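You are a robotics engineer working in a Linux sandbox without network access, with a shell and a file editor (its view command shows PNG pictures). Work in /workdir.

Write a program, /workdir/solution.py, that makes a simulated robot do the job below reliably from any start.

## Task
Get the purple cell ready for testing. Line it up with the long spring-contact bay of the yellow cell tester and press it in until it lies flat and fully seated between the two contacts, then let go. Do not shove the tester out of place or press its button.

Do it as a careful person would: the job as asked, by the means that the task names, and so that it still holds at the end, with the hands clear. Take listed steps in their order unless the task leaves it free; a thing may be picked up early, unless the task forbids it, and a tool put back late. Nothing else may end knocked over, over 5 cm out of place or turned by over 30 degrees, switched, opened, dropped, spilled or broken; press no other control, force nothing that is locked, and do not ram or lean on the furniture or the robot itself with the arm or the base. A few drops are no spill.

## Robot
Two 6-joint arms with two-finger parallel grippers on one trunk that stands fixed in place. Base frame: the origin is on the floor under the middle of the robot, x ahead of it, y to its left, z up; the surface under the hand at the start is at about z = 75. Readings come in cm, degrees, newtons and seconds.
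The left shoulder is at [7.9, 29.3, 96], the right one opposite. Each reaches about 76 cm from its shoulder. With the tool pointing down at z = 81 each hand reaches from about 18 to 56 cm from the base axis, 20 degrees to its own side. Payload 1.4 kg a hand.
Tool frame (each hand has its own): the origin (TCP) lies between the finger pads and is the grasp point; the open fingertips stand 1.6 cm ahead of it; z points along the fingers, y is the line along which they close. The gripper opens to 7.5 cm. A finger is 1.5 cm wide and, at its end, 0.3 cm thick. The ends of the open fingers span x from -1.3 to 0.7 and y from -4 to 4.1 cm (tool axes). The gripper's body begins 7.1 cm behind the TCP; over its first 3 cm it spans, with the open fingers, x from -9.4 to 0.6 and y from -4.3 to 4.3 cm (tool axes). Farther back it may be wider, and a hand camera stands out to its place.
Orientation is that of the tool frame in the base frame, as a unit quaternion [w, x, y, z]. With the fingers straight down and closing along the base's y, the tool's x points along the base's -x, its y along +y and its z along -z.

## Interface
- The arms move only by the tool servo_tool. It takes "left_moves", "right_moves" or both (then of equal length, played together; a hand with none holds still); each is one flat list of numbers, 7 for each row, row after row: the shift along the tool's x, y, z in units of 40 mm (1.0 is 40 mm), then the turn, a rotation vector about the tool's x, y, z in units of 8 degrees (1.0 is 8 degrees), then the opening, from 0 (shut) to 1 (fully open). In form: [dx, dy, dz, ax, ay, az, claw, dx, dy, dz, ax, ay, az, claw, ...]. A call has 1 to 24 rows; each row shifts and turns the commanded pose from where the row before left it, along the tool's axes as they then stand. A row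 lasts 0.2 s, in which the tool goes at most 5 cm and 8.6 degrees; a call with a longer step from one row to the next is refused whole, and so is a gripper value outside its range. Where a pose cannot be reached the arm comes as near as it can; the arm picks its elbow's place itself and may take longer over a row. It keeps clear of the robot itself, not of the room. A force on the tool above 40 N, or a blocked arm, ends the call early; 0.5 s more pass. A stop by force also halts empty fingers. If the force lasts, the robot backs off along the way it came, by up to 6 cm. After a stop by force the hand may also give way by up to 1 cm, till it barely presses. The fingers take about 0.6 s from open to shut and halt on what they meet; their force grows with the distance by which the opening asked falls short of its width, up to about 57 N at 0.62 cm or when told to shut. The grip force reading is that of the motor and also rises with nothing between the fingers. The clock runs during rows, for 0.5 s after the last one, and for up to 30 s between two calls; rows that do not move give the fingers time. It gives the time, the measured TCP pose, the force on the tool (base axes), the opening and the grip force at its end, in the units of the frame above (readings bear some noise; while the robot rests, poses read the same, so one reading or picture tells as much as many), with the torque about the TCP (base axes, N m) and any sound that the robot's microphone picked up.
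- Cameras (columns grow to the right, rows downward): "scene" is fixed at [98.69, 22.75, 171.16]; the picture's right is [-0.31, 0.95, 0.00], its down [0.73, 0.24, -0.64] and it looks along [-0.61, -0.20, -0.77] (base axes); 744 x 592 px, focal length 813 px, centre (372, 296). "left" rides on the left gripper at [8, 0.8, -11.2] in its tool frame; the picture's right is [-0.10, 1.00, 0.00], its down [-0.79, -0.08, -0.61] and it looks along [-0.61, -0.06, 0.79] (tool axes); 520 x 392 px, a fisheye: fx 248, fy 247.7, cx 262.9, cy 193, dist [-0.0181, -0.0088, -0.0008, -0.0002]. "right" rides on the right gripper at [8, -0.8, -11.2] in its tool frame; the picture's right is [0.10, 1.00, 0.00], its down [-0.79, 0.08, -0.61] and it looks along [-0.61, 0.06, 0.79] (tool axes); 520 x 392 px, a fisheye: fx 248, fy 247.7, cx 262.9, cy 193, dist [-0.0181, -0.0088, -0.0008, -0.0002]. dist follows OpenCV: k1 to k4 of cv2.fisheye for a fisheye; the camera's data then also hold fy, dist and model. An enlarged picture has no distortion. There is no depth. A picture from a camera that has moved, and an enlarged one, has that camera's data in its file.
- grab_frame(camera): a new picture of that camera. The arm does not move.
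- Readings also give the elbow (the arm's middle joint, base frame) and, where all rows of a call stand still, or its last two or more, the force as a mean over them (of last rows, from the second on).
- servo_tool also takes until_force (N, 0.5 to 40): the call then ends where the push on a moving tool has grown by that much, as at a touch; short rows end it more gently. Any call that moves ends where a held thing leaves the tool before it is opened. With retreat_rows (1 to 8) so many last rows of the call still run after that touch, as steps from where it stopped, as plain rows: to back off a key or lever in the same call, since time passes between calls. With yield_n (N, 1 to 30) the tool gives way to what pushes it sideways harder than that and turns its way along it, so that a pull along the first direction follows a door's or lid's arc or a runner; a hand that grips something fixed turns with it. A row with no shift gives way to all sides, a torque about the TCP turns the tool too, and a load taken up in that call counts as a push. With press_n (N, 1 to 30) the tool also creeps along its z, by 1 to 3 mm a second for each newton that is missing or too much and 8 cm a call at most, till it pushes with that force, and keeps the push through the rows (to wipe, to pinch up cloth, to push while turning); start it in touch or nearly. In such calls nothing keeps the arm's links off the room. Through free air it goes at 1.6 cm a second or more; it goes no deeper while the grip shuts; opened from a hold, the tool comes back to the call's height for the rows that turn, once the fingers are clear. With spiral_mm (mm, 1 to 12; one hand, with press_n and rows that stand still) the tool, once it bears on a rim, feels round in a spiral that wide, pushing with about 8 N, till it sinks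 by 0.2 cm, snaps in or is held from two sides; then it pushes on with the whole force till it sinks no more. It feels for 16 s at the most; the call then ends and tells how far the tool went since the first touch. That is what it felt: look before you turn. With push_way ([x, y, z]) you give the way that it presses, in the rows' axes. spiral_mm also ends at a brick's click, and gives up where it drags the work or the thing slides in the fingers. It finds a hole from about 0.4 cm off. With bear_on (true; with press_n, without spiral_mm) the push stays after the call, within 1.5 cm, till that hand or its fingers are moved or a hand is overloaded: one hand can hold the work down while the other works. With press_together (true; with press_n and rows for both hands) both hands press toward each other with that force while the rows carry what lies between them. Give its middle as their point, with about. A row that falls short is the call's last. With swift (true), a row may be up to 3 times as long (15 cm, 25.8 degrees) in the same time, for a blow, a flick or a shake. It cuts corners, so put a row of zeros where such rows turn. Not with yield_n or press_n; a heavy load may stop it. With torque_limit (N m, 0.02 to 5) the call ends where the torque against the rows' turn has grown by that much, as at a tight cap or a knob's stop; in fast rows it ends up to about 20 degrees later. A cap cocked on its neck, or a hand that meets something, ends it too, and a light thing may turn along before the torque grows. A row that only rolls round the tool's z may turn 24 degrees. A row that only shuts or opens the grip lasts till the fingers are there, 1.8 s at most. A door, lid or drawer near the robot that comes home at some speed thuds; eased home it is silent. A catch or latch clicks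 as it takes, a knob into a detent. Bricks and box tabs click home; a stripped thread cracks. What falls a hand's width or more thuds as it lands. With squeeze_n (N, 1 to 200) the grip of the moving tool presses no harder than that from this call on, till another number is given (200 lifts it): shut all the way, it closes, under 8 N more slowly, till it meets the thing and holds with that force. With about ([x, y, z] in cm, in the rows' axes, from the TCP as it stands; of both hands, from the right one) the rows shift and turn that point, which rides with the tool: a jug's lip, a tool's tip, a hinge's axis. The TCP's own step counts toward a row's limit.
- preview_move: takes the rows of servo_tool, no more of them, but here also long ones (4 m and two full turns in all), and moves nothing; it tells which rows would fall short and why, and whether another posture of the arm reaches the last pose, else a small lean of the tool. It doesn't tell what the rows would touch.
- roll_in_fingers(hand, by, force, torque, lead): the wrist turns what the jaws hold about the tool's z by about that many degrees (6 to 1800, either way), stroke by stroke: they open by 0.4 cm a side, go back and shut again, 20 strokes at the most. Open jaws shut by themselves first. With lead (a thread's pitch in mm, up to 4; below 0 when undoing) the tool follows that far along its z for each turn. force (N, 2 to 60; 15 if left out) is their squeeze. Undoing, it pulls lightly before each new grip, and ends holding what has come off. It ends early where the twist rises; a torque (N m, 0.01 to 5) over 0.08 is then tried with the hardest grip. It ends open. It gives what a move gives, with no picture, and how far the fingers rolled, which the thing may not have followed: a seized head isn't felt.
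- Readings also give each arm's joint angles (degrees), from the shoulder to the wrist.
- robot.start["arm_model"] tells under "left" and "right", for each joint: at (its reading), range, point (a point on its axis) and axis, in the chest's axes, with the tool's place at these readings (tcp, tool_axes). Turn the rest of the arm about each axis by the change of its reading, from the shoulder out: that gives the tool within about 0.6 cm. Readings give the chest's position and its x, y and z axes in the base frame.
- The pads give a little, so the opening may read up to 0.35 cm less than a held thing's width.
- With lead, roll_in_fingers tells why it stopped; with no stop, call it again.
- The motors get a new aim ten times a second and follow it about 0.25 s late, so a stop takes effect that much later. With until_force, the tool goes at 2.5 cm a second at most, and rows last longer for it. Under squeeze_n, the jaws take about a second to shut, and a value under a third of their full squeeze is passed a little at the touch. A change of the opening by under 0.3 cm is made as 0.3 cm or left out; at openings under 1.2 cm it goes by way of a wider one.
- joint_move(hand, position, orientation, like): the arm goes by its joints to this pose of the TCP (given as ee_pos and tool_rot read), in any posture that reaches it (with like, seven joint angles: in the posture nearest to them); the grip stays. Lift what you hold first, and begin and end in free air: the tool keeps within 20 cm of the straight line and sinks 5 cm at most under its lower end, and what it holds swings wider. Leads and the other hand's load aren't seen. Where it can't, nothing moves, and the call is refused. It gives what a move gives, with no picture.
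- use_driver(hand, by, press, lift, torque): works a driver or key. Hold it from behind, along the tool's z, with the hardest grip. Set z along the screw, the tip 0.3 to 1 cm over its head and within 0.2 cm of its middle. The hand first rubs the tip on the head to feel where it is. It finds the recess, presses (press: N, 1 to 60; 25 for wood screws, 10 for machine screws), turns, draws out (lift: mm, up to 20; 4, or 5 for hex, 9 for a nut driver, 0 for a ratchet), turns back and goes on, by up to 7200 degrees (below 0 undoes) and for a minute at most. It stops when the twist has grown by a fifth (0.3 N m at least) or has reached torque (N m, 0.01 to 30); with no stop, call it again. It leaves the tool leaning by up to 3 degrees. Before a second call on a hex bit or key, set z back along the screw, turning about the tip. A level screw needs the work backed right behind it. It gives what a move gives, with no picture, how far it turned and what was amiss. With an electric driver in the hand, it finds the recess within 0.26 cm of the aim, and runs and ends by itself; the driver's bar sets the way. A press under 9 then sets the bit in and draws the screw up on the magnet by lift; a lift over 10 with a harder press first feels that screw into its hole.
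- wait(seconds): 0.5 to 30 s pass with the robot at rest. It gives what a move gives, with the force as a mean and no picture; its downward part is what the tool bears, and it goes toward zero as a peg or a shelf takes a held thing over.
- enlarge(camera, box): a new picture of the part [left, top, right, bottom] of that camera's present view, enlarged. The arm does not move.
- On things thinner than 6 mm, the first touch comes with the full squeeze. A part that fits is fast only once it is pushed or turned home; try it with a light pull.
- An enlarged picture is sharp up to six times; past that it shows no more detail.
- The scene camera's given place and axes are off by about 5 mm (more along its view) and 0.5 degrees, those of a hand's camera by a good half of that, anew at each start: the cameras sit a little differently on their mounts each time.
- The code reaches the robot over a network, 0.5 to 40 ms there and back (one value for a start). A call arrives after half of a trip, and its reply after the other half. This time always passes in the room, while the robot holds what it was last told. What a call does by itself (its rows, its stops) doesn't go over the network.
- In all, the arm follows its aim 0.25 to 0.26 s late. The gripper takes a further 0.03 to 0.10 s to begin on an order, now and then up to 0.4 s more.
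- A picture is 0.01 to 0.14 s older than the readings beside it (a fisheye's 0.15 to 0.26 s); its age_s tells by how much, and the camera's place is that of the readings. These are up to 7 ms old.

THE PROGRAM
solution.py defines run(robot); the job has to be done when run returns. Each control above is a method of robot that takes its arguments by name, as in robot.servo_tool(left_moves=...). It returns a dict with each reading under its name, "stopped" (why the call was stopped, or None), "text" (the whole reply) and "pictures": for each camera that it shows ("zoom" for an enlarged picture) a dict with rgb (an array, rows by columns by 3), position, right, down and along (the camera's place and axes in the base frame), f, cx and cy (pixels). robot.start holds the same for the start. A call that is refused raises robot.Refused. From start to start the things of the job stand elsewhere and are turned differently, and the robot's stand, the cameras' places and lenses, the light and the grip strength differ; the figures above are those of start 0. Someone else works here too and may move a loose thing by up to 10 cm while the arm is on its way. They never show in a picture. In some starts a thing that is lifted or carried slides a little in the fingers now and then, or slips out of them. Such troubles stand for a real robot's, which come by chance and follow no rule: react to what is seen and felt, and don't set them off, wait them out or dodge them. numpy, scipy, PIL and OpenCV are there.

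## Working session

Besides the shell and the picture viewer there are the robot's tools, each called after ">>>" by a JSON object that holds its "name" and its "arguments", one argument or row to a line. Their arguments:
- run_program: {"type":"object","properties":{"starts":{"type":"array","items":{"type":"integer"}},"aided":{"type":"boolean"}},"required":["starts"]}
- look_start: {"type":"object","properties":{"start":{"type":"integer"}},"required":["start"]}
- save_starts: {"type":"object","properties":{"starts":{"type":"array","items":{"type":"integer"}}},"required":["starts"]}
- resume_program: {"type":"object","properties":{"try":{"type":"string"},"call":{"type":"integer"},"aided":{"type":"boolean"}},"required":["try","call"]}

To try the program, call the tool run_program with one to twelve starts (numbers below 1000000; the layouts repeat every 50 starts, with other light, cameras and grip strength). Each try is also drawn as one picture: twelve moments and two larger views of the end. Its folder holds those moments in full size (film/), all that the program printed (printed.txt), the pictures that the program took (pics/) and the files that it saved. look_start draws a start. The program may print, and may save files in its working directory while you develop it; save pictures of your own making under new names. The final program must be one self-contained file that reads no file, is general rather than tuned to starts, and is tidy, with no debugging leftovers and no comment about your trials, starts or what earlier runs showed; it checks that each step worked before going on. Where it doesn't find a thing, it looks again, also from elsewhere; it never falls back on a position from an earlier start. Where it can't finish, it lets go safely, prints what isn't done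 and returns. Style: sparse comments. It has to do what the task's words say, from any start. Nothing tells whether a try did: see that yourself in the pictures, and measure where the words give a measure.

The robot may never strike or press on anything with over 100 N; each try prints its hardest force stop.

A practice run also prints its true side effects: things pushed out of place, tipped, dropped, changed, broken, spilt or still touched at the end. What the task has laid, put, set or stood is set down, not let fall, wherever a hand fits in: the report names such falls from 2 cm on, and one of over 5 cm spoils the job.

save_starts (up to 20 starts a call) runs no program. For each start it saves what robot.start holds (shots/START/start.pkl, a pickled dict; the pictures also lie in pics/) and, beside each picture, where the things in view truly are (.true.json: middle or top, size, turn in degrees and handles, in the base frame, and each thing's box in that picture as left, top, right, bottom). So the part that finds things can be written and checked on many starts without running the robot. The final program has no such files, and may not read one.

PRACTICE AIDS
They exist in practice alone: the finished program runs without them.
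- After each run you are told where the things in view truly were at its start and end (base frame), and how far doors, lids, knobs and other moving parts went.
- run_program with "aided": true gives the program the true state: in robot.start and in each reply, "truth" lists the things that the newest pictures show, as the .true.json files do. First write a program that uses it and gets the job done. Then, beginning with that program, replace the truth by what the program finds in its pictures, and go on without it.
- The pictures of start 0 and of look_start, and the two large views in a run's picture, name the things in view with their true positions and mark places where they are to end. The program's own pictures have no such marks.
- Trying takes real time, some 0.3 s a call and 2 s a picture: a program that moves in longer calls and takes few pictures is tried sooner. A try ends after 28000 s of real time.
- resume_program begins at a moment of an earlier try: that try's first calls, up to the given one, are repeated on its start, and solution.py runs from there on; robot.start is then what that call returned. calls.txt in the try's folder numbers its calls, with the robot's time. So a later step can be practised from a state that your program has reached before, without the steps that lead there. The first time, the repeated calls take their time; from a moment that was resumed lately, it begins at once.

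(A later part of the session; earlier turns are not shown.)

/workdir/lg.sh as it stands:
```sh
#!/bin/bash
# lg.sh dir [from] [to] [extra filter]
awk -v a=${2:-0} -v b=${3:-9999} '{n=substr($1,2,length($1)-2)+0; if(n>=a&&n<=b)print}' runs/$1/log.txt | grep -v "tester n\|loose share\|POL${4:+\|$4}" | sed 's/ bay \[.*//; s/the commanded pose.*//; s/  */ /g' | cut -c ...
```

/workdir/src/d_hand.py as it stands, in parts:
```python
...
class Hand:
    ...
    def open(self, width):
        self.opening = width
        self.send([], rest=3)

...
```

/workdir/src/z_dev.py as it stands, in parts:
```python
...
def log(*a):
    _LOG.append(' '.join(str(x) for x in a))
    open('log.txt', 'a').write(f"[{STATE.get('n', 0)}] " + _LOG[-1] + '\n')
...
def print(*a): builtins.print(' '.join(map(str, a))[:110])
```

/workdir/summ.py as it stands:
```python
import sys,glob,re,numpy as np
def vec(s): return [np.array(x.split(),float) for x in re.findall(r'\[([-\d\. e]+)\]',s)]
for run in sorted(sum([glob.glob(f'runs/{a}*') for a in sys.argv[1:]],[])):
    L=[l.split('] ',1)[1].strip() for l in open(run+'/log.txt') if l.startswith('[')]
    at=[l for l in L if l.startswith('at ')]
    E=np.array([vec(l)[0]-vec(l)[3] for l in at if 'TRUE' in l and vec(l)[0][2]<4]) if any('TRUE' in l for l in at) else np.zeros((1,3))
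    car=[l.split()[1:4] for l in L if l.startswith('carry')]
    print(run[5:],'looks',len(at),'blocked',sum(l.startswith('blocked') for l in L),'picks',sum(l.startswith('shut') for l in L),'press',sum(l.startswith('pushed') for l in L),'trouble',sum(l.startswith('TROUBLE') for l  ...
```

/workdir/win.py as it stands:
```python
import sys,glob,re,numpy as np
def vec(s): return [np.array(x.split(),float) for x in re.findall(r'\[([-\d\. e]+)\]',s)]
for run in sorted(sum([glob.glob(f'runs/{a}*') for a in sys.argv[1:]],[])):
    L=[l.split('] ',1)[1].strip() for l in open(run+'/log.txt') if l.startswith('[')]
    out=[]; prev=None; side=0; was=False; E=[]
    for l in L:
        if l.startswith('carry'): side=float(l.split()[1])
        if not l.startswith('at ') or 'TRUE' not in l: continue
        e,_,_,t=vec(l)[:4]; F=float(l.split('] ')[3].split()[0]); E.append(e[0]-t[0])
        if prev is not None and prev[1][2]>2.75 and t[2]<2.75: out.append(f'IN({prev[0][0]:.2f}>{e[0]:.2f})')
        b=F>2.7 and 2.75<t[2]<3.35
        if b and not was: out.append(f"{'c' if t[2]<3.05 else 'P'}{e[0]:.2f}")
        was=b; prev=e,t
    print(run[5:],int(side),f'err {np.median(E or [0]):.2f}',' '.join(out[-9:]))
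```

>>> {"name": "run_program", "arguments": {
  "starts": [12,15,19,20,28,29,34,38],
  "aided": true
}}

```text
start 12: the program ran to its end; ended at 75 s after 63 calls; force stops 0; side effects: none; picture: runs/027_start12/film.png
truly, at the start (base frame, cm): lithium cell middle [32.5, -6.2, 75.7], turned 99.0 degrees; tester bay top [48.9, 7.7, 76.2], turned 45.0 degrees; right pad reverse key middle [38.4, -22.2, 77.5], slid to -0.0 (shut 0.0, open 0.2); right pad inner key middle [40.2, -22.1, 77.5], slid to -0.0 (shut 0.0, open 0.2); right pad outer key middle [38.6, -24.0, 77.5], slid to -0.0 (shut 0.0, open 0.2); left pad reverse key middle [42.6, -17.0, 77.5], slid to -0.0 (shut 0.0, open 0.2); remote control lid middle [41.0, -19.8, 77.0], turned to -0.0 degrees (shut 0.0, open 125.0); left pad inner key middle [42.7, -18.9, 77.5], slid to -0.0 (shut 0.0, open 0.2); lithium cell middle [39.4, -18.6, 75.9], turned -129.0 degrees; right pad forward key middle [40.5, -24.0, 77.5], slid to -0.0 (shut 0.0, open 0.2); left pad outer key middle [44.6, -16.8, 77.5], slid to -0.0 (shut 0.0, open 0.2); left pad forward key middle [44.6, -18.7, 77.5], slid to -0.0 (shut 0.0, open 0.2); remote control middle [41.1, -20.0, 76.0], turned -129.0 degrees; near small motor flag middle [39.5, -27.8, 75.8], turned to -0.0 degrees (shut 0.0, open 360.0); near small motor middle [39.9, -28.1, 75.8], turned 53.0 degrees; near gear motor flag middle [36.9, -29.2, 75.5], turned to 0.0 degrees (shut 0.0, open 360.0)
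truly, at the end (base frame, cm): lithium cell middle [48.9, 7.7, 76.9], turned 45.0 degrees; tester bay top [48.9, 7.7, 76.2], turned 45.0 degrees; test button middle [48.5, 10.9, 76.5], slid to -0.0 (shut 0.0, open 0.2); cell tester middle [47.0, 9.5, 76.2], turned 45.0 degrees; lithium cell middle [22.0, -38.2, 76.1], turned -134.0 degrees; craft stick middle [64.1, 1.9, 75.1], turned -127.0 degrees; cell tray middle [23.7, -39.9, 75.7], turned -135.0 degrees; near gear motor flag middle [36.9, -29.2, 75.5], turned to 0.0 degrees (shut 0.0, open 360.0); near gear motor middle [39.0, -30.0, 75.5], turned 71.0 degrees; right pad outer key middle [38.6, -24.0, 77.5], slid to -0.0 (shut 0.0, open 0.2); right pad reverse key middle [38.4, -22.2, 77.5], slid to -0.0 (shut 0.0, open 0.2); near small motor flag middle [39.5, -27.8, 75.8], turned to -0.0 degrees (shut 0.0, open 360.0); near small motor middle [39.9, -28.1, 75.8], turned 53.0 degrees; right pad forward key middle [40.5, -24.0, 77.5], slid to -0.0 (shut 0.0, open 0.2); left pad outer key middle [44.6, -16.8, 77.5], slid to -0.0 (shut 0.0, open 0.2); left pad reverse key middle [42.6, -17.0, 77.5], slid to -0.0 (shut 0.0, open 0.2)
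truly, parts that move: right pad reverse key slides from 0 (shut) to 2 (open) mm: -0 at the start, -0 to -0 on the way, -0 at the end; right pad inner key slides from 0 (shut) to 2 (open) mm: -0 at the start, -0 to -0 on the way, -0 at the end; right pad outer key slides from 0 (shut) to 2 (open) mm: -0 at the start, -0 to -0 on the way, -0 at the end; left pad reverse key slides from 0 (shut) to 2 (open) mm: -0 at the start, -0 to -0 on the way, -0 at the end; remote control lid turns from 0 (shut) to 125 (open) degrees: -0 at the start, -0 to -0 on the way, -0 at the end; left pad inner key slides from 0 (shut) to 2 (open) mm: -0 at the start, -0 to -0 on the way, -0 at the end; right pad forward key slides from 0 (shut) to 2 (open) mm: -0 at the start, -0 to -0 on the way, -0 at the end; left pad outer key slides from 0 (shut) to 2 (open) mm: -0 at the start, -0 to -0 on the way, -0 at the end
The cell is seated in the tester.
TRUE [0.  0.  1.9] yaw 45.0 bay [48.9, 7.7] 45.0

start 15: the program ran to its end; ended at 83 s after 74 calls; force stops 0; side effects: none; picture: runs/027_start15/film.png
truly, at the start (base frame, cm): lithium cell middle [41.0, -0.7, 75.7], turned -50.0 degrees; tester bay top [48.9, 7.7, 76.2], turned 45.0 degrees; cell tray middle [23.7, -39.9, 75.7], turned -135.0 degrees; lithium cell middle [22.0, -38.2, 76.1], turned -134.0 degrees; brass tip cleaner middle [21.9, -52.3, 76.1], turned -135.0 degrees; solder coil middle [14.2, -48.1, 75.4], turned -135.0 degrees; spare motor middle [12.3, -42.1, 75.8], turned -75.0 degrees; soldering iron middle [20.0, -62.1, 78.9], turned -127.0 degrees; near gear motor middle [39.0, -30.0, 75.5], turned 71.0 degrees; soldering iron stand middle [19.5, -61.7, 77.4], turned -127.0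 degrees; cell charger middle [42.4, -56.6, 76.2], turned -129.0 degrees; near small motor middle [39.9, -28.1, 75.8], turned 53.0 degrees; near small motor flag middle [39.5, -27.8, 75.8], turned to -0.0 degrees (shut 0.0, open 360.0); wire snippet middle [6.8, -44.8, 75.1], turned -65.0 degrees; right pad outer key middle [38.6, -24.0, 77.5], slid to -0.0 (shut 0.0, open 0.2); spare motor shaft middle [6.4, -51.2, 75.8], turned to 0.0 degrees (shut 0.0, open 360.0)
truly, at the end (base frame, cm): lithium cell middle [48.9, 7.7, 76.9], turned 45.0 degrees; tester bay top [48.9, 7.7, 76.2], turned 45.0 degrees; test button middle [48.5, 10.9, 76.5], slid to -0.0 (shut 0.0, open 0.2); cell tester middle [47.0, 9.6, 76.2], turned 45.0 degrees; craft stick middle [58.3, -3.9, 75.1], turned -132.0 degrees; lithium cell middle [22.0, -38.2, 76.1], turned -134.0 degrees; craft stick middle [60.7, -2.5, 75.1], turned -125.0 degrees; craft stick middle [64.1, 1.9, 75.1], turned -127.0 degrees; cell tray middle [23.7, -39.9, 75.7], turned -135.0 degrees; craft stick middle [63.1, -1.0, 75.1], turned -132.0 degrees; near gear motor middle [39.0, -30.0, 75.5], turned 71.0 degrees; right pad outer key middle [38.6, -24.0, 77.5], slid to -0.0 (shut 0.0, open 0.2); spare motor middle [12.3, -42.1, 75.8], turned -75.0 degrees; near small motor flag middle [39.5, -27.8, 75.8], turned to -0.0 degrees (shut 0.0, open 360.0); right pad reverse key middle [38.4, -22.2, 77.5], slid to -0.0 (shut 0.0, open 0.2); near small motor middle [39.9, -28.1, 75.8], turned 53.0 degrees
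truly, parts that move: near small motor flag turns from 0 (shut) to 360 (open) degrees: -0 at the start, -0 to -0 on the way, -0 at the end; right pad outer key slides from 0 (shut) to 2 (open) mm: -0 at the start, -0 to -0 on the way, -0 at the end; spare motor shaft turns from 0 (shut) to 360 (open) degrees: 0 at the start, 0 to 0 on the way, 0 at the end; right pad reverse key slides from 0 (shut) to 2 (open) mm: -0 at the start, -0 to -0 on the way, -0 at the end; right pad forward key slides from 0 (shut) to 2 (open) mm: -0 at the start, -0 to -0 on the way, -0 at the end; right pad inner key slides from 0 (shut) to 2 (open) mm: -0 at the start, -0 to -0 on the way, -0 at the end; remote control lid turns from 0 (shut) to 125 (open) degrees: -0 at the start, -0 to -0 on the way, -0 at the end; test button slides from 0 (shut) to 2 (open) mm: -0 at the start, -0 to -0 on the way, -0 at the end
The cell is seated in the tester.
TRUE [0.  0.  1.9] yaw 45.0 bay [48.9, 7.7] 45.0

start 19: the program ran to its end; ended at 143 s after 141 calls; force stops 0; side effects: none; picture: runs/027_start19/film.png
truly, at the start (base frame, cm): lithium cell middle [37.1, -5.9, 75.7], turned -52.0 degrees; tester bay top [52.4, 11.3, 76.2], turned 45.0 degrees; right pad reverse key middle [41.9, -18.6, 77.5], slid to -0.0 (shut 0.0, open 0.2); right pad outer key middle [42.1, -20.5, 77.5], slid to -0.0 (shut 0.0, open 0.2); right pad inner key middle [43.8, -18.6, 77.5], slid to -0.0 (shut 0.0, open 0.2); right pad forward key middle [44.0, -20.4, 77.5], slid to -0.0 (shut 0.0, open 0.2); remote control lid middle [44.6, -16.3, 77.0], turned to -0.0 degrees (shut 0.0, open 125.0); lithium cell middle [43.0, -15.1, 75.9], turned -129.0 degrees; left pad reverse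 key middle [46.1, -13.5, 77.5], slid to -0.0 (shut 0.0, open 0.2); left pad inner key middle [46.2, -15.3, 77.5], slid to -0.0 (shut 0.0, open 0.2); remote control middle [44.6, -16.4, 76.0], turned -129.0 degrees; cell tester middle [50.6, 13.1, 76.2], turned 45.0 degrees; left pad outer key middle [48.1, -13.3, 77.5], slid to -0.0 (shut 0.0, open 0.2); left pad forward key middle [48.2, -15.2, 77.5], slid to -0.0 (shut 0.0, open 0.2); test button middle [52.0, 14.4, 76.5], slid to -0.0 (shut 0.0, open 0.2); near small motor flag middle [43.0, -24.3, 75.8], turned to -0.0 degrees (shut 0.0, open 360.0)
truly, at the end (base frame, cm): lithium cell middle [52.5, 11.3, 76.9], turned 46.0 degrees; tester bay top [52.5, 11.3, 76.2], turned 45.0 degrees; test button middle [52.1, 14.5, 76.5], slid to -0.0 (shut 0.0, open 0.2); cell tester middle [50.6, 13.1, 76.2], turned 45.0 degrees; craft stick offcut middle [65.5, 12.5, 75.1], turned -35.0 degrees; craft stick middle [61.9, -0.3, 75.1], turned -132.0 degrees; lithium cell middle [25.5, -34.7, 76.1], turned -134.0 degrees; craft stick middle [64.3, 1.1, 75.1], turned -125.0 degrees; craft stick middle [67.6, 5.4, 75.1], turned -127.0 degrees; cell tray middle [27.2, -36.4, 75.7], turned -135.0 degrees; craft stick middle [66.7, 2.5, 75.1], turned -132.0 degrees; spare motor middle [15.9, -38.5, 75.8], turned -75.0 degrees; solder coil middle [17.7, -44.5, 75.4], turned -135.0 degrees; brass tip cleaner middle [25.5, -48.8, 76.1], turned -135.0 degrees; left pad outer key middle [48.1, -13.3, 77.5], slid to -0.0 (shut 0.0, open 0.2); left pad reverse key middle [46.1, -13.5, 77.5], slid to -0.0 (shut 0.0, open 0.2)
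truly, parts that move: right pad reverse key slides from 0 (shut) to 2 (open) mm: -0 at the start, -0 to -0 on the way, -0 at the end; right pad outer key slides from 0 (shut) to 2 (open) mm: -0 at the start, -0 to -0 on the way, -0 at the end; right pad inner key slides from 0 (shut) to 2 (open) mm: -0 at the start, -0 to -0 on the way, -0 at the end; right pad forward key slides from 0 (shut) to 2 (open) mm: -0 at the start, -0 to -0 on the way, -0 at the end; remote control lid turns from 0 (shut) to 125 (open) degrees: -0 at the start, -0 to -0 on the way, -0 at the end; left pad reverse key slides from 0 (shut) to 2 (open) mm: -0 at the start, -0 to -0 on the way, -0 at the end; left pad inner key slides from 0 (shut) to 2 (open) mm: -0 at the start, -0 to -0 on the way, -0 at the end; left pad outer key slides from 0 (shut) to 2 (open) mm: -0 at the start, -0 to -0 on the way, -0 at the end
The cell is seated in the tester.
TRUE [0.  0.  1.9] yaw 46.0 bay [52.5, 11.3] 45.0

start 20: the program ran to its end; ended at 307 s after 326 calls; force stops 0; side effects: none; picture: runs/027_start20/film.png
truly, at the start (base frame, cm): lithium cell middle [34.9, -11.8, 75.7], turned -159.0 degrees; tester bay top [52.4, 4.2, 76.2], turned 45.0 degrees; right pad reverse key middle [41.9, -25.7, 77.5], slid to -0.0 (shut 0.0, open 0.2); left pad reverse key middle [46.1, -20.5, 77.5], slid to -0.0 (shut 0.0, open 0.2); lithium cell middle [43.0, -22.1, 75.9], turned -129.0 degrees; remote control lid middle [44.6, -23.4, 77.0], turned to -0.0 degrees (shut 0.0, open 125.0); right pad inner key middle [43.8, -25.7, 77.5], slid to -0.0 (shut 0.0, open 0.2); right pad outer key middle [42.1, -27.5, 77.5], slid to -0.0 (shut 0.0, open 0.2); left pad inner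 key middle [46.2, -22.4, 77.5], slid to -0.0 (shut 0.0, open 0.2); cell tester middle [50.6, 6.0, 76.2], turned 45.0 degrees; test button middle [52.0, 7.4, 76.5], slid to -0.0 (shut 0.0, open 0.2); left pad outer key middle [48.1, -20.4, 77.5], slid to -0.0 (shut 0.0, open 0.2); right pad forward key middle [44.0, -27.5, 77.5], slid to -0.0 (shut 0.0, open 0.2); remote control middle [44.6, -23.5, 76.0], turned -129.0 degrees; left pad forward key middle [48.2, -22.3, 77.5], slid to -0.0 (shut 0.0, open 0.2); near gear motor flag middle [40.4, -32.7, 75.5], turned to 0.0 degrees (shut 0.0, open 360.0)
truly, at the end (base frame, cm): lithium cell middle [52.2, 3.8, 76.9], turned 42.0 degrees; tester bay top [52.2, 3.8, 76.2], turned 43.0 degrees; test button middle [52.0, 7.0, 76.5], slid to -0.0 (shut 0.0, open 0.2); cell tester middle [50.5, 5.7, 76.2], turned 43.0 degrees; lithium cell middle [25.5, -41.8, 76.1], turned -134.0 degrees; craft stick middle [67.6, -1.7, 75.1], turned -127.0 degrees; craft stick middle [66.7, -4.6, 75.1], turned -132.0 degrees; cell tray middle [27.2, -43.5, 75.7], turned -135.0 degrees; spare motor middle [15.9, -45.6, 75.8], turned -75.0 degrees; near gear motor flag middle [40.4, -32.7, 75.5], turned to 0.0 degrees (shut 0.0, open 360.0); left pad outer key middle [48.1, -20.4, 77.5], slid to -0.0 (shut 0.0, open 0.2); right pad outer key middle [42.1, -27.5, 77.5], slid to -0.0 (shut 0.0, open 0.2); left pad reverse key middle [46.1, -20.5, 77.5], slid to -0.0 (shut 0.0, open 0.2); right pad reverse key middle [41.9, -25.7, 77.5], slid to -0.0 (shut 0.0, open 0.2); near gear motor middle [42.5, -33.5, 75.5], turned 71.0 degrees; near small motor flag middle [43.0, -31.3, 75.8], turned to -0.0 degrees (shut 0.0, open 360.0)
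truly, parts that move: right pad reverse key slides from 0 (shut) to 2 (open) mm: -0 at the start, -0 to -0 on the way, -0 at the end; left pad reverse key slides from 0 (shut) to 2 (open) mm: -0 at the start, -0 to -0 on the way, -0 at the end; remote control lid turns from 0 (shut) to 125 (open) degrees: -0 at the start, -0 to -0 on the way, -0 at the end; right pad inner key slides from 0 (shut) to 2 (open) mm: -0 at the start, -0 to -0 on the way, -0 at the end; right pad outer key slides from 0 (shut) to 2 (open) mm: -0 at the start, -0 to -0 on the way, -0 at the end; left pad inner key slides from 0 (shut) to 2 (open) mm: -0 at the start, -0 to -0 on the way, -0 at the end; test button slides from 0 (shut) to 2 (open) mm: -0 at the start, -0 to -0 on the way, -0 at the end; left pad outer key slides from 0 (shut) to 2 (open) mm: -0 at the start, -0 to -0 on the way, -0 at the end
TROUBLE the cell would not line up with the bay
The cell is seated in the tester.
TRUE [0.  0.  1.9] yaw 42.0 bay [52.2, 3.8] 43.0

start 28: the program ran to its end; ended at 131 s after 131 calls; force stops 0; side effects: none; picture: runs/027_start28/film.png
truly, at the start (base frame, cm): lithium cell middle [41.3, -3.4, 75.7], turned 133.0 degrees; tester bay top [52.4, 4.2, 76.2], turned 45.0 degrees; right pad reverse key middle [41.9, -25.7, 77.5], slid to -0.0 (shut 0.0, open 0.2); left pad reverse key middle [46.1, -20.5, 77.5], slid to -0.0 (shut 0.0, open 0.2); lithium cell middle [43.0, -22.1, 75.9], turned -129.0 degrees; remote control lid middle [44.6, -23.4, 77.0], turned to -0.0 degrees (shut 0.0, open 125.0); left pad inner key middle [46.2, -22.4, 77.5], slid to -0.0 (shut 0.0, open 0.2); right pad inner key middle [43.8, -25.7, 77.5], slid to -0.0 (shut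 0.0, open 0.2); right pad outer key middle [42.1, -27.5, 77.5], slid to -0.0 (shut 0.0, open 0.2); left pad outer key middle [48.1, -20.4, 77.5], slid to -0.0 (shut 0.0, open 0.2); right pad forward key middle [44.0, -27.5, 77.5], slid to -0.0 (shut 0.0, open 0.2); remote control middle [44.6, -23.5, 76.0], turned -129.0 degrees; left pad forward key middle [48.2, -22.3, 77.5], slid to -0.0 (shut 0.0, open 0.2); near small motor middle [43.4, -31.6, 75.8], turned 53.0 degrees; cell tester middle [50.6, 6.0, 76.2], turned 45.0 degrees; test button middle [52.0, 7.4, 76.5], slid to -0.0 (shut 0.0, open 0.2)
truly, at the end (base frame, cm): lithium cell middle [52.4, 4.1, 76.9], turned 45.0 degrees; tester bay top [52.4, 4.1, 76.2], turned 44.0 degrees; test button middle [52.1, 7.3, 76.5], slid to -0.0 (shut 0.0, open 0.2); cell tester middle [50.6, 6.0, 76.2], turned 44.0 degrees; craft stick offcut middle [65.5, 5.5, 75.1], turned -35.0 degrees; craft stick middle [61.9, -7.4, 75.1], turned -132.0 degrees; craft stick middle [64.3, -6.0, 75.1], turned -125.0 degrees; lithium cell middle [25.5, -41.8, 76.1], turned -134.0 degrees; craft stick middle [67.6, -1.7, 75.1], turned -127.0 degrees; craft stick middle [66.7, -4.6, 75.1], turned -132.0 degrees; cell tray middle [27.2, -43.5, 75.7], turned -135.0 degrees; spare motor middle [15.9, -45.6, 75.8], turned -75.0 degrees; right pad outer key middle [42.1, -27.5, 77.5], slid to -0.0 (shut 0.0, open 0.2); right pad reverse key middle [41.9, -25.7, 77.5], slid to -0.0 (shut 0.0, open 0.2); near gear motor middle [42.5, -33.5, 75.5], turned 71.0 degrees; right pad forward key middle [44.0, -27.5, 77.5], slid to -0.0 (shut 0.0, open 0.2)
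truly, parts that move: right pad reverse key slides from 0 (shut) to 2 (open) mm: -0 at the start, -0 to -0 on the way, -0 at the end; left pad reverse key slides from 0 (shut) to 2 (open) mm: -0 at the start, -0 to -0 on the way, -0 at the end; remote control lid turns from 0 (shut) to 125 (open) degrees: -0 at the start, -0 to -0 on the way, -0 at the end; left pad inner key slides from 0 (shut) to 2 (open) mm: -0 at the start, -0 to -0 on the way, -0 at the end; right pad inner key slides from 0 (shut) to 2 (open) mm: -0 at the start, -0 to -0 on the way, -0 at the end; right pad outer key slides from 0 (shut) to 2 (open) mm: -0 at the start, -0 to -0 on the way, -0 at the end; left pad outer key slides from 0 (shut) to 2 (open) mm: -0 at the start, -0 to -0 on the way, -0 at the end; right pad forward key slides from 0 (shut) to 2 (open) mm: -0 at the start, -0 to -0 on the way, -0 at the end
The cell is seated in the tester.
TRUE [0.  0.  1.9] yaw 45.0 bay [52.4, 4.1] 44.0

start 29: the program ran to its end; ended at 102 s after 90 calls; force stops 0; side effects: none; picture: runs/027_start29/film.png
truly, at the start (base frame, cm): lithium cell middle [36.0, -8.8, 75.7], turned -61.0 degrees; tester bay top [52.4, 4.2, 76.2], turned 45.0 degrees; left pad reverse key middle [46.1, -20.6, 77.5], slid to -0.0 (shut 0.0, open 0.2); lithium cell middle [43.0, -22.1, 75.9], turned -129.0 degrees; right pad reverse key middle [41.9, -25.7, 77.5], slid to -0.0 (shut 0.0, open 0.2); remote control lid middle [44.6, -23.4, 77.0], turned to -0.0 degrees (shut 0.0, open 125.0); left pad inner key middle [46.2, -22.4, 77.5], slid to -0.0 (shut 0.0, open 0.2); right pad inner key middle [43.8, -25.7, 77.5], slid to -0.0 (shut 0.0, open 0.2); left pad outer key middle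 [48.1, -20.4, 77.5], slid to -0.0 (shut 0.0, open 0.2); right pad outer key middle [42.1, -27.5, 77.5], slid to -0.0 (shut 0.0, open 0.2); remote control middle [44.6, -23.5, 76.0], turned -129.0 degrees; left pad forward key middle [48.2, -22.3, 77.5], slid to -0.0 (shut 0.0, open 0.2); right pad forward key middle [44.0, -27.5, 77.5], slid to -0.0 (shut 0.0, open 0.2); cell tester middle [50.6, 6.0, 76.2], turned 45.0 degrees; test button middle [52.0, 7.4, 76.5], slid to -0.0 (shut 0.0, open 0.2); near small motor flag middle [43.0, -31.3, 75.8], turned to -0.0 degrees (shut 0.0, open 360.0)
truly, at the end (base frame, cm): lithium cell middle [52.4, 4.2, 76.9], turned 45.0 degrees; tester bay top [52.4, 4.2, 76.2], turned 45.0 degrees; test button middle [52.0, 7.3, 76.5], slid to -0.0 (shut 0.0, open 0.2); cell tester middle [50.6, 6.0, 76.2], turned 45.0 degrees; craft stick offcut middle [65.5, 5.4, 75.1], turned -35.0 degrees; craft stick middle [61.9, -7.4, 75.1], turned -132.0 degrees; lithium cell middle [25.5, -41.8, 76.1], turned -134.0 degrees; craft stick middle [67.6, -1.7, 75.1], turned -127.0 degrees; cell tray middle [27.2, -43.5, 75.7], turned -135.0 degrees; spare motor middle [15.9, -45.6, 75.8], turned -75.0 degrees; near gear motor flag middle [40.4, -32.7, 75.5], turned to 0.0 degrees (shut 0.0, open 360.0); right pad outer key middle [42.1, -27.5, 77.5], slid to -0.0 (shut 0.0, open 0.2); right pad reverse key middle [41.9, -25.7, 77.5], slid to -0.0 (shut 0.0, open 0.2); near gear motor middle [42.5, -33.5, 75.5], turned 71.0 degrees; left pad outer key middle [48.1, -20.4, 77.5], slid to -0.0 (shut 0.0, open 0.2); right pad forward key middle [44.0, -27.5, 77.5], slid to -0.0 (shut 0.0, open 0.2)
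truly, parts that move: left pad reverse key slides from 0 (shut) to 2 (open) mm: -0 at the start, -0 to -0 on the way, -0 at the end; right pad reverse key slides from 0 (shut) to 2 (open) mm: -0 at the start, -0 to -0 on the way, -0 at the end; remote control lid turns from 0 (shut) to 125 (open) degrees: -0 at the start, -0 to -0 on the way, -0 at the end; left pad inner key slides from 0 (shut) to 2 (open) mm: -0 at the start, -0 to -0 on the way, -0 at the end; right pad inner key slides from 0 (shut) to 2 (open) mm: -0 at the start, -0 to -0 on the way, -0 at the end; left pad outer key slides from 0 (shut) to 2 (open) mm: -0 at the start, -0 to -0 on the way, -0 at the end; right pad outer key slides from 0 (shut) to 2 (open) mm: -0 at the start, -0 to -0 on the way, -0 at the end; left pad forward key slides from 0 (shut) to 2 (open) mm: -0 at the start, -0 to -0 on the way, -0 at the end
The cell is seated in the tester.
TRUE [0.  0.  1.9] yaw 45.0 bay [52.4, 4.2] 45.0

start 34: the program ran to its end; ended at 134 s after 134 calls; force stops 0; side effects: none; picture: runs/027_start34/film.png
truly, at the start (base frame, cm): lithium cell middle [36.8, -11.4, 75.7], turned 178.0 degrees; tester bay top [52.4, 4.2, 76.2], turned 45.0 degrees; right pad reverse key middle [41.9, -25.7, 77.5], slid to -0.0 (shut 0.0, open 0.2); right pad outer key middle [42.1, -27.5, 77.5], slid to -0.0 (shut 0.0, open 0.2); lithium cell middle [43.0, -22.1, 75.9], turned -129.0 degrees; right pad inner key middle [43.8, -25.7, 77.5], slid to -0.0 (shut 0.0, open 0.2); left pad reverse key middle [46.1, -20.6, 77.5], slid to -0.0 (shut 0.0, open 0.2); remote control lid middle [44.6, -23.4, 77.0], turned to -0.0 degrees (shut 0.0, open 125.0); left pad inner key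 middle [46.2, -22.4, 77.5], slid to -0.0 (shut 0.0, open 0.2); right pad forward key middle [44.0, -27.5, 77.5], slid to -0.0 (shut 0.0, open 0.2); remote control middle [44.6, -23.5, 76.0], turned -129.0 degrees; left pad outer key middle [48.1, -20.4, 77.5], slid to -0.0 (shut 0.0, open 0.2); left pad forward key middle [48.2, -22.3, 77.5], slid to -0.0 (shut 0.0, open 0.2); near gear motor flag middle [40.4, -32.7, 75.5], turned to 0.0 degrees (shut 0.0, open 360.0); near small motor flag middle [43.0, -31.3, 75.8], turned to -0.0 degrees (shut 0.0, open 360.0); near small motor middle [43.4, -31.7, 75.8], turned 53.0 degrees
truly, at the end (base frame, cm): lithium cell middle [52.4, 4.2, 76.9], turned 45.0 degrees; tester bay top [52.4, 4.2, 76.2], turned 45.0 degrees; test button middle [52.0, 7.3, 76.5], slid to -0.0 (shut 0.0, open 0.2); cell tester middle [50.6, 6.0, 76.2], turned 45.0 degrees; craft stick middle [61.9, -7.4, 75.1], turned -132.0 degrees; craft stick middle [64.3, -6.0, 75.1], turned -125.0 degrees; craft stick middle [67.6, -1.7, 75.1], turned -127.0 degrees; craft stick middle [66.7, -4.6, 75.1], turned -132.0 degrees; lithium cell middle [25.5, -41.8, 76.1], turned -134.0 degrees; cell tray middle [27.2, -43.5, 75.7], turned -135.0 degrees; spare motor middle [15.9, -45.6, 75.8], turned -75.0 degrees; near gear motor flag middle [40.4, -32.7, 75.5], turned to 0.0 degrees (shut 0.0, open 360.0); right pad outer key middle [42.1, -27.5, 77.5], slid to -0.0 (shut 0.0, open 0.2); left pad outer key middle [48.1, -20.4, 77.5], slid to -0.0 (shut 0.0, open 0.2); right pad reverse key middle [41.9, -25.7, 77.5], slid to -0.0 (shut 0.0, open 0.2); left pad reverse key middle [46.1, -20.6, 77.5], slid to -0.0 (shut 0.0, open 0.2)
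truly, parts that move: right pad reverse key slides from 0 (shut) to 2 (open) mm: -0 at the start, -0 to -0 on the way, -0 at the end; right pad outer key slides from 0 (shut) to 2 (open) mm: -0 at the start, -0 to -0 on the way, -0 at the end; right pad inner key slides from 0 (shut) to 2 (open) mm: -0 at the start, -0 to -0 on the way, -0 at the end; left pad reverse key slides from 0 (shut) to 2 (open) mm: -0 at the start, -0 to -0 on the way, -0 at the end; remote control lid turns from 0 (shut) to 125 (open) degrees: -0 at the start, -0 to -0 on the way, -0 at the end; left pad inner key slides from 0 (shut) to 2 (open) mm: -0 at the start, -0 to -0 on the way, -0 at the end; right pad forward key slides from 0 (shut) to 2 (open) mm: -0 at the start, -0 to -0 on the way, -0 at the end; left pad outer key slides from 0 (shut) to 2 (open) mm: -0 at the start, -0 to -0 on the way, -0 at the end
TROUBLE the cell is not where it was
The cell is seated in the tester.
TRUE [0.  0.  1.9] yaw 45.0 bay [52.4, 4.2] 45.0

start 38: the program ran to its end; ended at 104 s after 95 calls; force stops 0; side effects: none; picture: runs/027_start38/film.png
truly, at the start (base frame, cm): lithium cell middle [39.8, -11.1, 75.7], turned 22.0 degrees; tester bay top [52.4, -2.9, 76.2], turned 45.0 degrees; right pad reverse key middle [41.9, -32.8, 77.5], slid to -0.0 (shut 0.0, open 0.2); left pad reverse key middle [46.1, -27.6, 77.5], slid to -0.0 (shut 0.0, open 0.2); right pad inner key middle [43.8, -32.7, 77.5], slid to -0.0 (shut 0.0, open 0.2); right pad outer key middle [42.1, -34.6, 77.5], slid to -0.0 (shut 0.0, open 0.2); remote control lid middle [44.6, -30.4, 77.0], turned to -0.0 degrees (shut 0.0, open 125.0); lithium cell middle [43.0, -29.2, 75.9], turned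 -129.0 degrees; left pad inner key middle [46.2, -29.5, 77.5], slid to -0.0 (shut 0.0, open 0.2); right pad forward key middle [44.0, -34.6, 77.5], slid to -0.0 (shut 0.0, open 0.2); left pad outer key middle [48.1, -27.4, 77.5], slid to -0.0 (shut 0.0, open 0.2); left pad forward key middle [48.2, -29.4, 77.5], slid to -0.0 (shut 0.0, open 0.2); remote control middle [44.6, -30.6, 76.0], turned -129.0 degrees; test button middle [52.0, 0.3, 76.5], slid to -0.0 (shut 0.0, open 0.2); cell tester middle [50.6, -1.1, 76.2], turned 45.0 degrees; near small motor flag middle [43.0, -38.4, 75.8], turned to -0.0 degrees (shut 0.0, open 360.0)
truly, at the end (base frame, cm): lithium cell middle [52.3, -2.7, 76.9], turned 46.0 degrees; tester bay top [52.3, -2.7, 76.2], turned 45.0 degrees; test button middle [51.9, 0.5, 76.5], slid to -0.0 (shut 0.0, open 0.2); cell tester middle [50.4, -0.9, 76.2], turned 45.0 degrees; craft stick offcut middle [65.5, -1.6, 75.1], turned -35.0 degrees; craft stick middle [61.9, -14.5, 75.1], turned -132.0 degrees; craft stick middle [64.3, -13.1, 75.1], turned -125.0 degrees; lithium cell middle [25.5, -48.8, 76.1], turned -134.0 degrees; right pad reverse key middle [41.9, -32.8, 77.5], slid to -0.0 (shut 0.0, open 0.2); right pad outer key middle [42.1, -34.6, 77.5], slid to -0.0 (shut 0.0, open 0.2); near gear motor flag middle [40.4, -39.8, 75.5], turned to 0.0 degrees (shut 0.0, open 360.0); cell tray middle [27.2, -50.6, 75.7], turned -135.0 degrees; right pad inner key middle [43.8, -32.7, 77.5], slid to -0.0 (shut 0.0, open 0.2); right pad forward key middle [44.0, -34.6, 77.5], slid to -0.0 (shut 0.0, open 0.2); near gear motor middle [42.5, -40.6, 75.5], turned 71.0 degrees; near small motor flag middle [43.0, -38.4, 75.8], turned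 to -0.0 degrees (shut 0.0, open 360.0)
truly, parts that move: right pad reverse key slides from 0 (shut) to 2 (open) mm: -0 at the start, -0 to -0 on the way, -0 at the end; left pad reverse key slides from 0 (shut) to 2 (open) mm: -0 at the start, -0 to -0 on the way, -0 at the end; right pad inner key slides from 0 (shut) to 2 (open) mm: -0 at the start, -0 to -0 on the way, -0 at the end; right pad outer key slides from 0 (shut) to 2 (open) mm: -0 at the start, -0 to -0 on the way, -0 at the end; remote control lid turns from 0 (shut) to 125 (open) degrees: -0 at the start, -0 to -0 on the way, -0 at the end; left pad inner key slides from 0 (shut) to 2 (open) mm: -0 at the start, -0 to -0 on the way, -0 at the end; right pad forward key slides from 0 (shut) to 2 (open) mm: -0 at the start, -0 to -0 on the way, -0 at the end; left pad outer key slides from 0 (shut) to 2 (open) mm: -0 at the start, -0 to -0 on the way, -0 at the end
The cell is seated in the tester.
TRUE [0.  0.  1.9] yaw 46.0 bay [52.3, -2.7] 45.0
```

```bash
cd /workdir; python summ.py 027; python win.py 027; ./lg.sh 027_start20 20 200 "down\|held\|cell\|free\|astride\|touch" | sed 's/ lead \[[^]]*\]//; s/\] at \(\[[^]]*\]\) \[[^]]*\]/] \1/; s/ yaw.*//; s/\(\.[0-9][0-9]\)[0-9]*/\1/g; s/ TRUE.*//' | cut -c1-100 | paste - - - | head -40
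```

```text
027_start12 looks 7 blocked 0 picks 1 press 1 trouble 0 err [-0.02 -0.03 -0.09] grip [1, 0, -7] minshare 0.59
027_start15 looks 15 blocked 0 picks 1 press 1 trouble 0 err [-0.01 -0.04  0.02] grip [-1, 0, -7] minshare 0.55
027_start19 looks 41 blocked 7 picks 1 press 1 trouble 0 err [ 0.   -0.01  0.03] grip [-1, 8, -6] minshare 0.53
027_start20 looks 106 blocked 13 picks 2 press 1 trouble 1 err [0.19 0.01 0.2 ] grip [1, -8, -6] minshare 0.44
027_start28 looks 40 blocked 8 picks 1 press 1 trouble 0 err [-0.11 -0.01 -0.13] grip [1, -12, -14] minshare 0.36
027_start29 looks 19 blocked 2 picks 1 press 1 trouble 0 err [-0.01  0.03  0.05] grip [-1, 8, -6] minshare 0.45
027_start34 looks 38 blocked 5 picks 1 press 1 trouble 1 err [0.12 0.02 0.08] grip [1, -8, -12] minshare 0.53
027_start38 looks 24 blocked 1 picks 1 press 1 trouble 0 err [0.04 0.01 0.  ] grip [1, -16, 0] minshare 0.51
027_start12 1 err -0.02 IN(-0.08>-0.06)
027_start15 -1 err -0.01 IN(-0.01>-0.03)
027_start19 -1 err 0.01 c0.03 c-0.09 c0.10 c-0.22 c0.18 c0.04 IN(-0.01>0.02)
027_start20 1 err 0.20 c0.08 c-0.12 P-0.08 P-0.07 c-0.11 P-0.07 c0.06 P-0.15 IN(0.20>0.17)
027_start28 1 err -0.11 c0.03 P0.07 c-0.04 P0.13 c-0.19 IN(-0.09>-0.10)
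027_start29 -1 err -0.03 c0.07 IN(-0.02>-0.07)
027_start34 1 err 0.12 c-0.02 c0.06 P-0.09 IN(0.11>0.07)
027_start38 1 err 0.04 c-0.08 IN(0.07>0.06)
[30] shut 1.31 [ 0.07 -0.01 -0.25]	[35] carry 1.0 0 -7.06	[54] tester [52.13 3.96 75. ] [ 0.7 0.71 -0. ]
[55] plan left 1 0 -6 None	[73] shut 1.31 [-0.02 -0.04 -0.32]	[78] carry 1.0 -8 -6.53
[82] [-0.48 -0.04 5.53] -0.51	[84] [-0.01 -0.02 4.67] 0.09	[86] [-0.03 0.08 3.77] 0.54
[88] [-0.04 0.1 3.3 ] 1.26	[90] [-0. 0.03 3.31] 3.0	[92] [ 0.01 -0.01 3.3 ] 4.63
[92] blocked 0.00 3.30 0.00	[95] [-0.01 -0.02 3.36] -1.64	[97] [-0.03 0.09 3.36] -0.95
[99] [0.11 0.09 3.37] -0.56	[101] [ 0.13 -0.11 3.46] 0.18	[103] [-0. 0.06 3.43] -0.27
[105] [-0.01 0.05 3.42] -0.64	[107] [0.02 0.03 3.46] -0.8	[109] [ 0.15 -0.24 3.16] 1.31
[111] [0.06 0.06 3.1 ] 0.29	[113] [0.07 0.01 3.06] 4.73	[115] [0.07 0. 3.05] 3.44
[115] blocked 0.07 3.04 -0.01	[118] [0.07 0.21 3.26] -2.28	[120] [ 0.03 -0.08 3.18] -0.73
[122] [-0.05 -0.05 3.38] -0.25	[124] [-0.17 0.01 3.18] -0.21	[126] [-0.14 0.01 3.21] 2.91
[128] [-0.14 0.01 3.21] 4.24	[128] blocked -0.14 3.20 -0.03	[131] [-0.15 -0. 3.28] -1.51
[133] [0.07 0.17 3.29] -0.52	[135] [0.06 0.05 3.21] -0.32	[137] [0.06 0.05 3.2 ] -0.18
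[139] [ 0.32 -0.06 3.32] 0.08	[141] [ 0.2 -0.05 3.32] 0.07	[143] [0.11 0.07 3.06] -0.34
[145] [0.16 0. 3.06] 0.64	[147] [0.15 0. 3.05] 1.98	[147] blocked 0.15 3.05 -0.01
[150] [0.13 0.07 3.26] -1.47	[152] [0.03 0.13 3.15] -0.46	[152] blocked 0.02 3.14 -0.03
[154] [0.05 0.22 3.18] -1.75	[156] [-0.05 0.12 3.2 ] -0.4	[158] [-0.05 0.11 3.31] -1.65
[160] [-0.15 0.05 3.35] -0.54	[162] [-0.21 0.07 3.3 ] 0.01	[164] [-0.23 0.03 3.24] 4.14
[166] [-0.22 0.02 3.24] 4.32	[166] blocked -0.22 3.24 -0.02	[169] [-0.25 0.07 3.45] -1.33
[171] [-0.15 -0.04 3.37] -0.25	[173] [-0.01 0.03 3.37] -0.09	[175] [0.03 0.07 3.23] 3.02
[177] [0.02 0.06 3.21] 3.15	[179] [0.02 0.06 3.22] 1.19	[181] [-0.07 -0.09 3.23] 0.6
[183] [-0.02 -0.16 3.23] 3.43	[185] [-0.02 -0.16 3.22] 4.34	[185] blocked -0.02 3.22 -0.02
[188] [-0.07 -0.01 3.31] -2.09	[190] [-0.01 -0.09 3.23] -0.67	[192] [ 0.12 -0.03 3.23] -0.01
[194] [-0.03 0.11 3.2 ] -0.12	[196] [-0.03 0.08 3.22] -0.66	[198] [ 0.03 -0.02 3.35] -0.43
[200] [ 0.08 -0.1 2.98] 2.29		
```

```bash
cd /workdir && cat > stall.py <<'E'
import sys,glob,re,numpy as np,pickle
def vec(s): return [np.array(x.split(),float) for x in re.findall(r'\[([-\d\. e]+)\]',s)]
S=[];R=[];EP=[]
for run in sorted(sum([glob.glob(f'runs/{a}*') for a in sys.argv[1:]],[])):
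    L=[l.split('] ',1)[1].strip() for l in open(run+'/log.txt') if l.startswith('[')]
    eps=[]
    for l in L:
        if l.startswith('carry'): eps.append(([float(v) for v in l.split()[1:4]],[]))
        if l.startswith('at ') and 'TRUE' in l:
            e,tw,_,t=vec(l)[:4]; eps[-1][1].append([*e,np.radians(tw[1]),float(l.split('] ')[3].split()[0]),*t])
    for g,A in eps:
        if len(A)<4: continue
        A=np.array(A); low=A[:,2]<4
        if low.sum()<3: continue
        err=(A[low,:3]-A[low,5:8]); m=err.mean(0)
        if err[:,0].std()>0.06 or abs(m[0])>0.4: continue
        R.append([g[0],g[2],m[0]*g[0],m[2]]); EP.append((run,g,A,m))
        for i in range(1,len(A)):
            if A[i,4]>2.5 and abs(A[i,2]-A[i-1,2])<0.1 and A[i,2]<3.5: S.append([*(A[i,:3]-m),A[i,3]])
pickle.dump(EP,open('eps.pkl','wb'))
S=np.array(S); R=np.array(R); np.set_printoptions(precision=2,suppress=True,linewidth=200)
end=S[:,2]+np.sign(S[:,0])*2.4*S[:,3]
for a in np.arange(-.36,.36,.04):
    k=(S[:,0]>=a)&(S[:,0]<a+.04)
    if k.any(): print(f'{a+.02:.2f}',np.sort(end[k])[::max(1,k.sum()//12)])
R=R[R[:,1]<16]; print(R[np.argsort(R[:,3])][:,1:].T)
k=np.polyfit(R[:,3],R[:,2],1); print(k,np.std(R[:,2]-np.polyval(k,R[:,3])),R[:,3].mean(),R[:,3].std())
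E
python stall.py 016 020 023 025 026 027
```

```text
-0.34 [3.11 3.11]
-0.30 [3.09 3.09 3.1  3.1  3.12]
-0.26 [3.09 3.1  3.2 ]
-0.22 [3.01 3.05 3.08 3.09 3.1  3.11 3.16 3.24]
-0.18 [2.94 2.95 3.02 3.09 3.11 3.11 3.16]
-0.14 [2.9  2.9  2.94 2.95 2.96 2.96 2.98 3.02 3.03]
-0.10 [2.87 2.88 2.9  2.91 2.91 2.96 2.97 2.98 2.98 3.   3.   3.01 3.02 3.02 3.03 3.04 3.04 3.04]
-0.06 [2.85 2.95 2.95 2.99 2.99]
-0.02 [2.54 2.54 2.57 3.  ]
0.02 [3.01 3.03]
0.06 [3.   3.   3.   3.01 3.01 3.06]
0.10 [2.98 2.98 2.99 2.99 3.   3.01 3.02 3.04 3.04 3.05]
0.14 [3.03]
0.18 [3.02 3.02 3.06 3.14]
0.22 [3.13 3.17]
0.26 [3.17 3.29 3.3 ]
[[ 13.36  -0.71 -13.93  -5.36   0.18   0.38 -12.5   -6.71 -18.79   1.45  -6.08 -12.71 -11.63 -12.62   0.08  -3.64  -6.15   0.07  -6.7   -0.15  -6.61  -5.82  -0.51  -6.17   0.23 -11.82  -6.43  -5.75
   -6.54  -6.22]
 [ -0.28  -0.12  -0.1   -0.06   0.01  -0.01  -0.07  -0.02  -0.03  -0.01  -0.01  -0.06  -0.06  -0.06   0.04  -0.03  -0.03   0.04   0.07   0.06   0.02  -0.     0.12   0.05   0.01   0.12   0.02   0.09
    0.2    0.16]
 [ -0.21  -0.21  -0.13  -0.13  -0.12  -0.12  -0.11  -0.1   -0.09  -0.09  -0.08  -0.08  -0.07  -0.05  -0.05  -0.02  -0.01  -0.01  -0.     0.01   0.03   0.03   0.05   0.05   0.05   0.07   0.07   0.07
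    0.19   0.19]]
[0.8  0.03] 0.04554720522577796 -0.029072492270846444 0.09663923263903072
```

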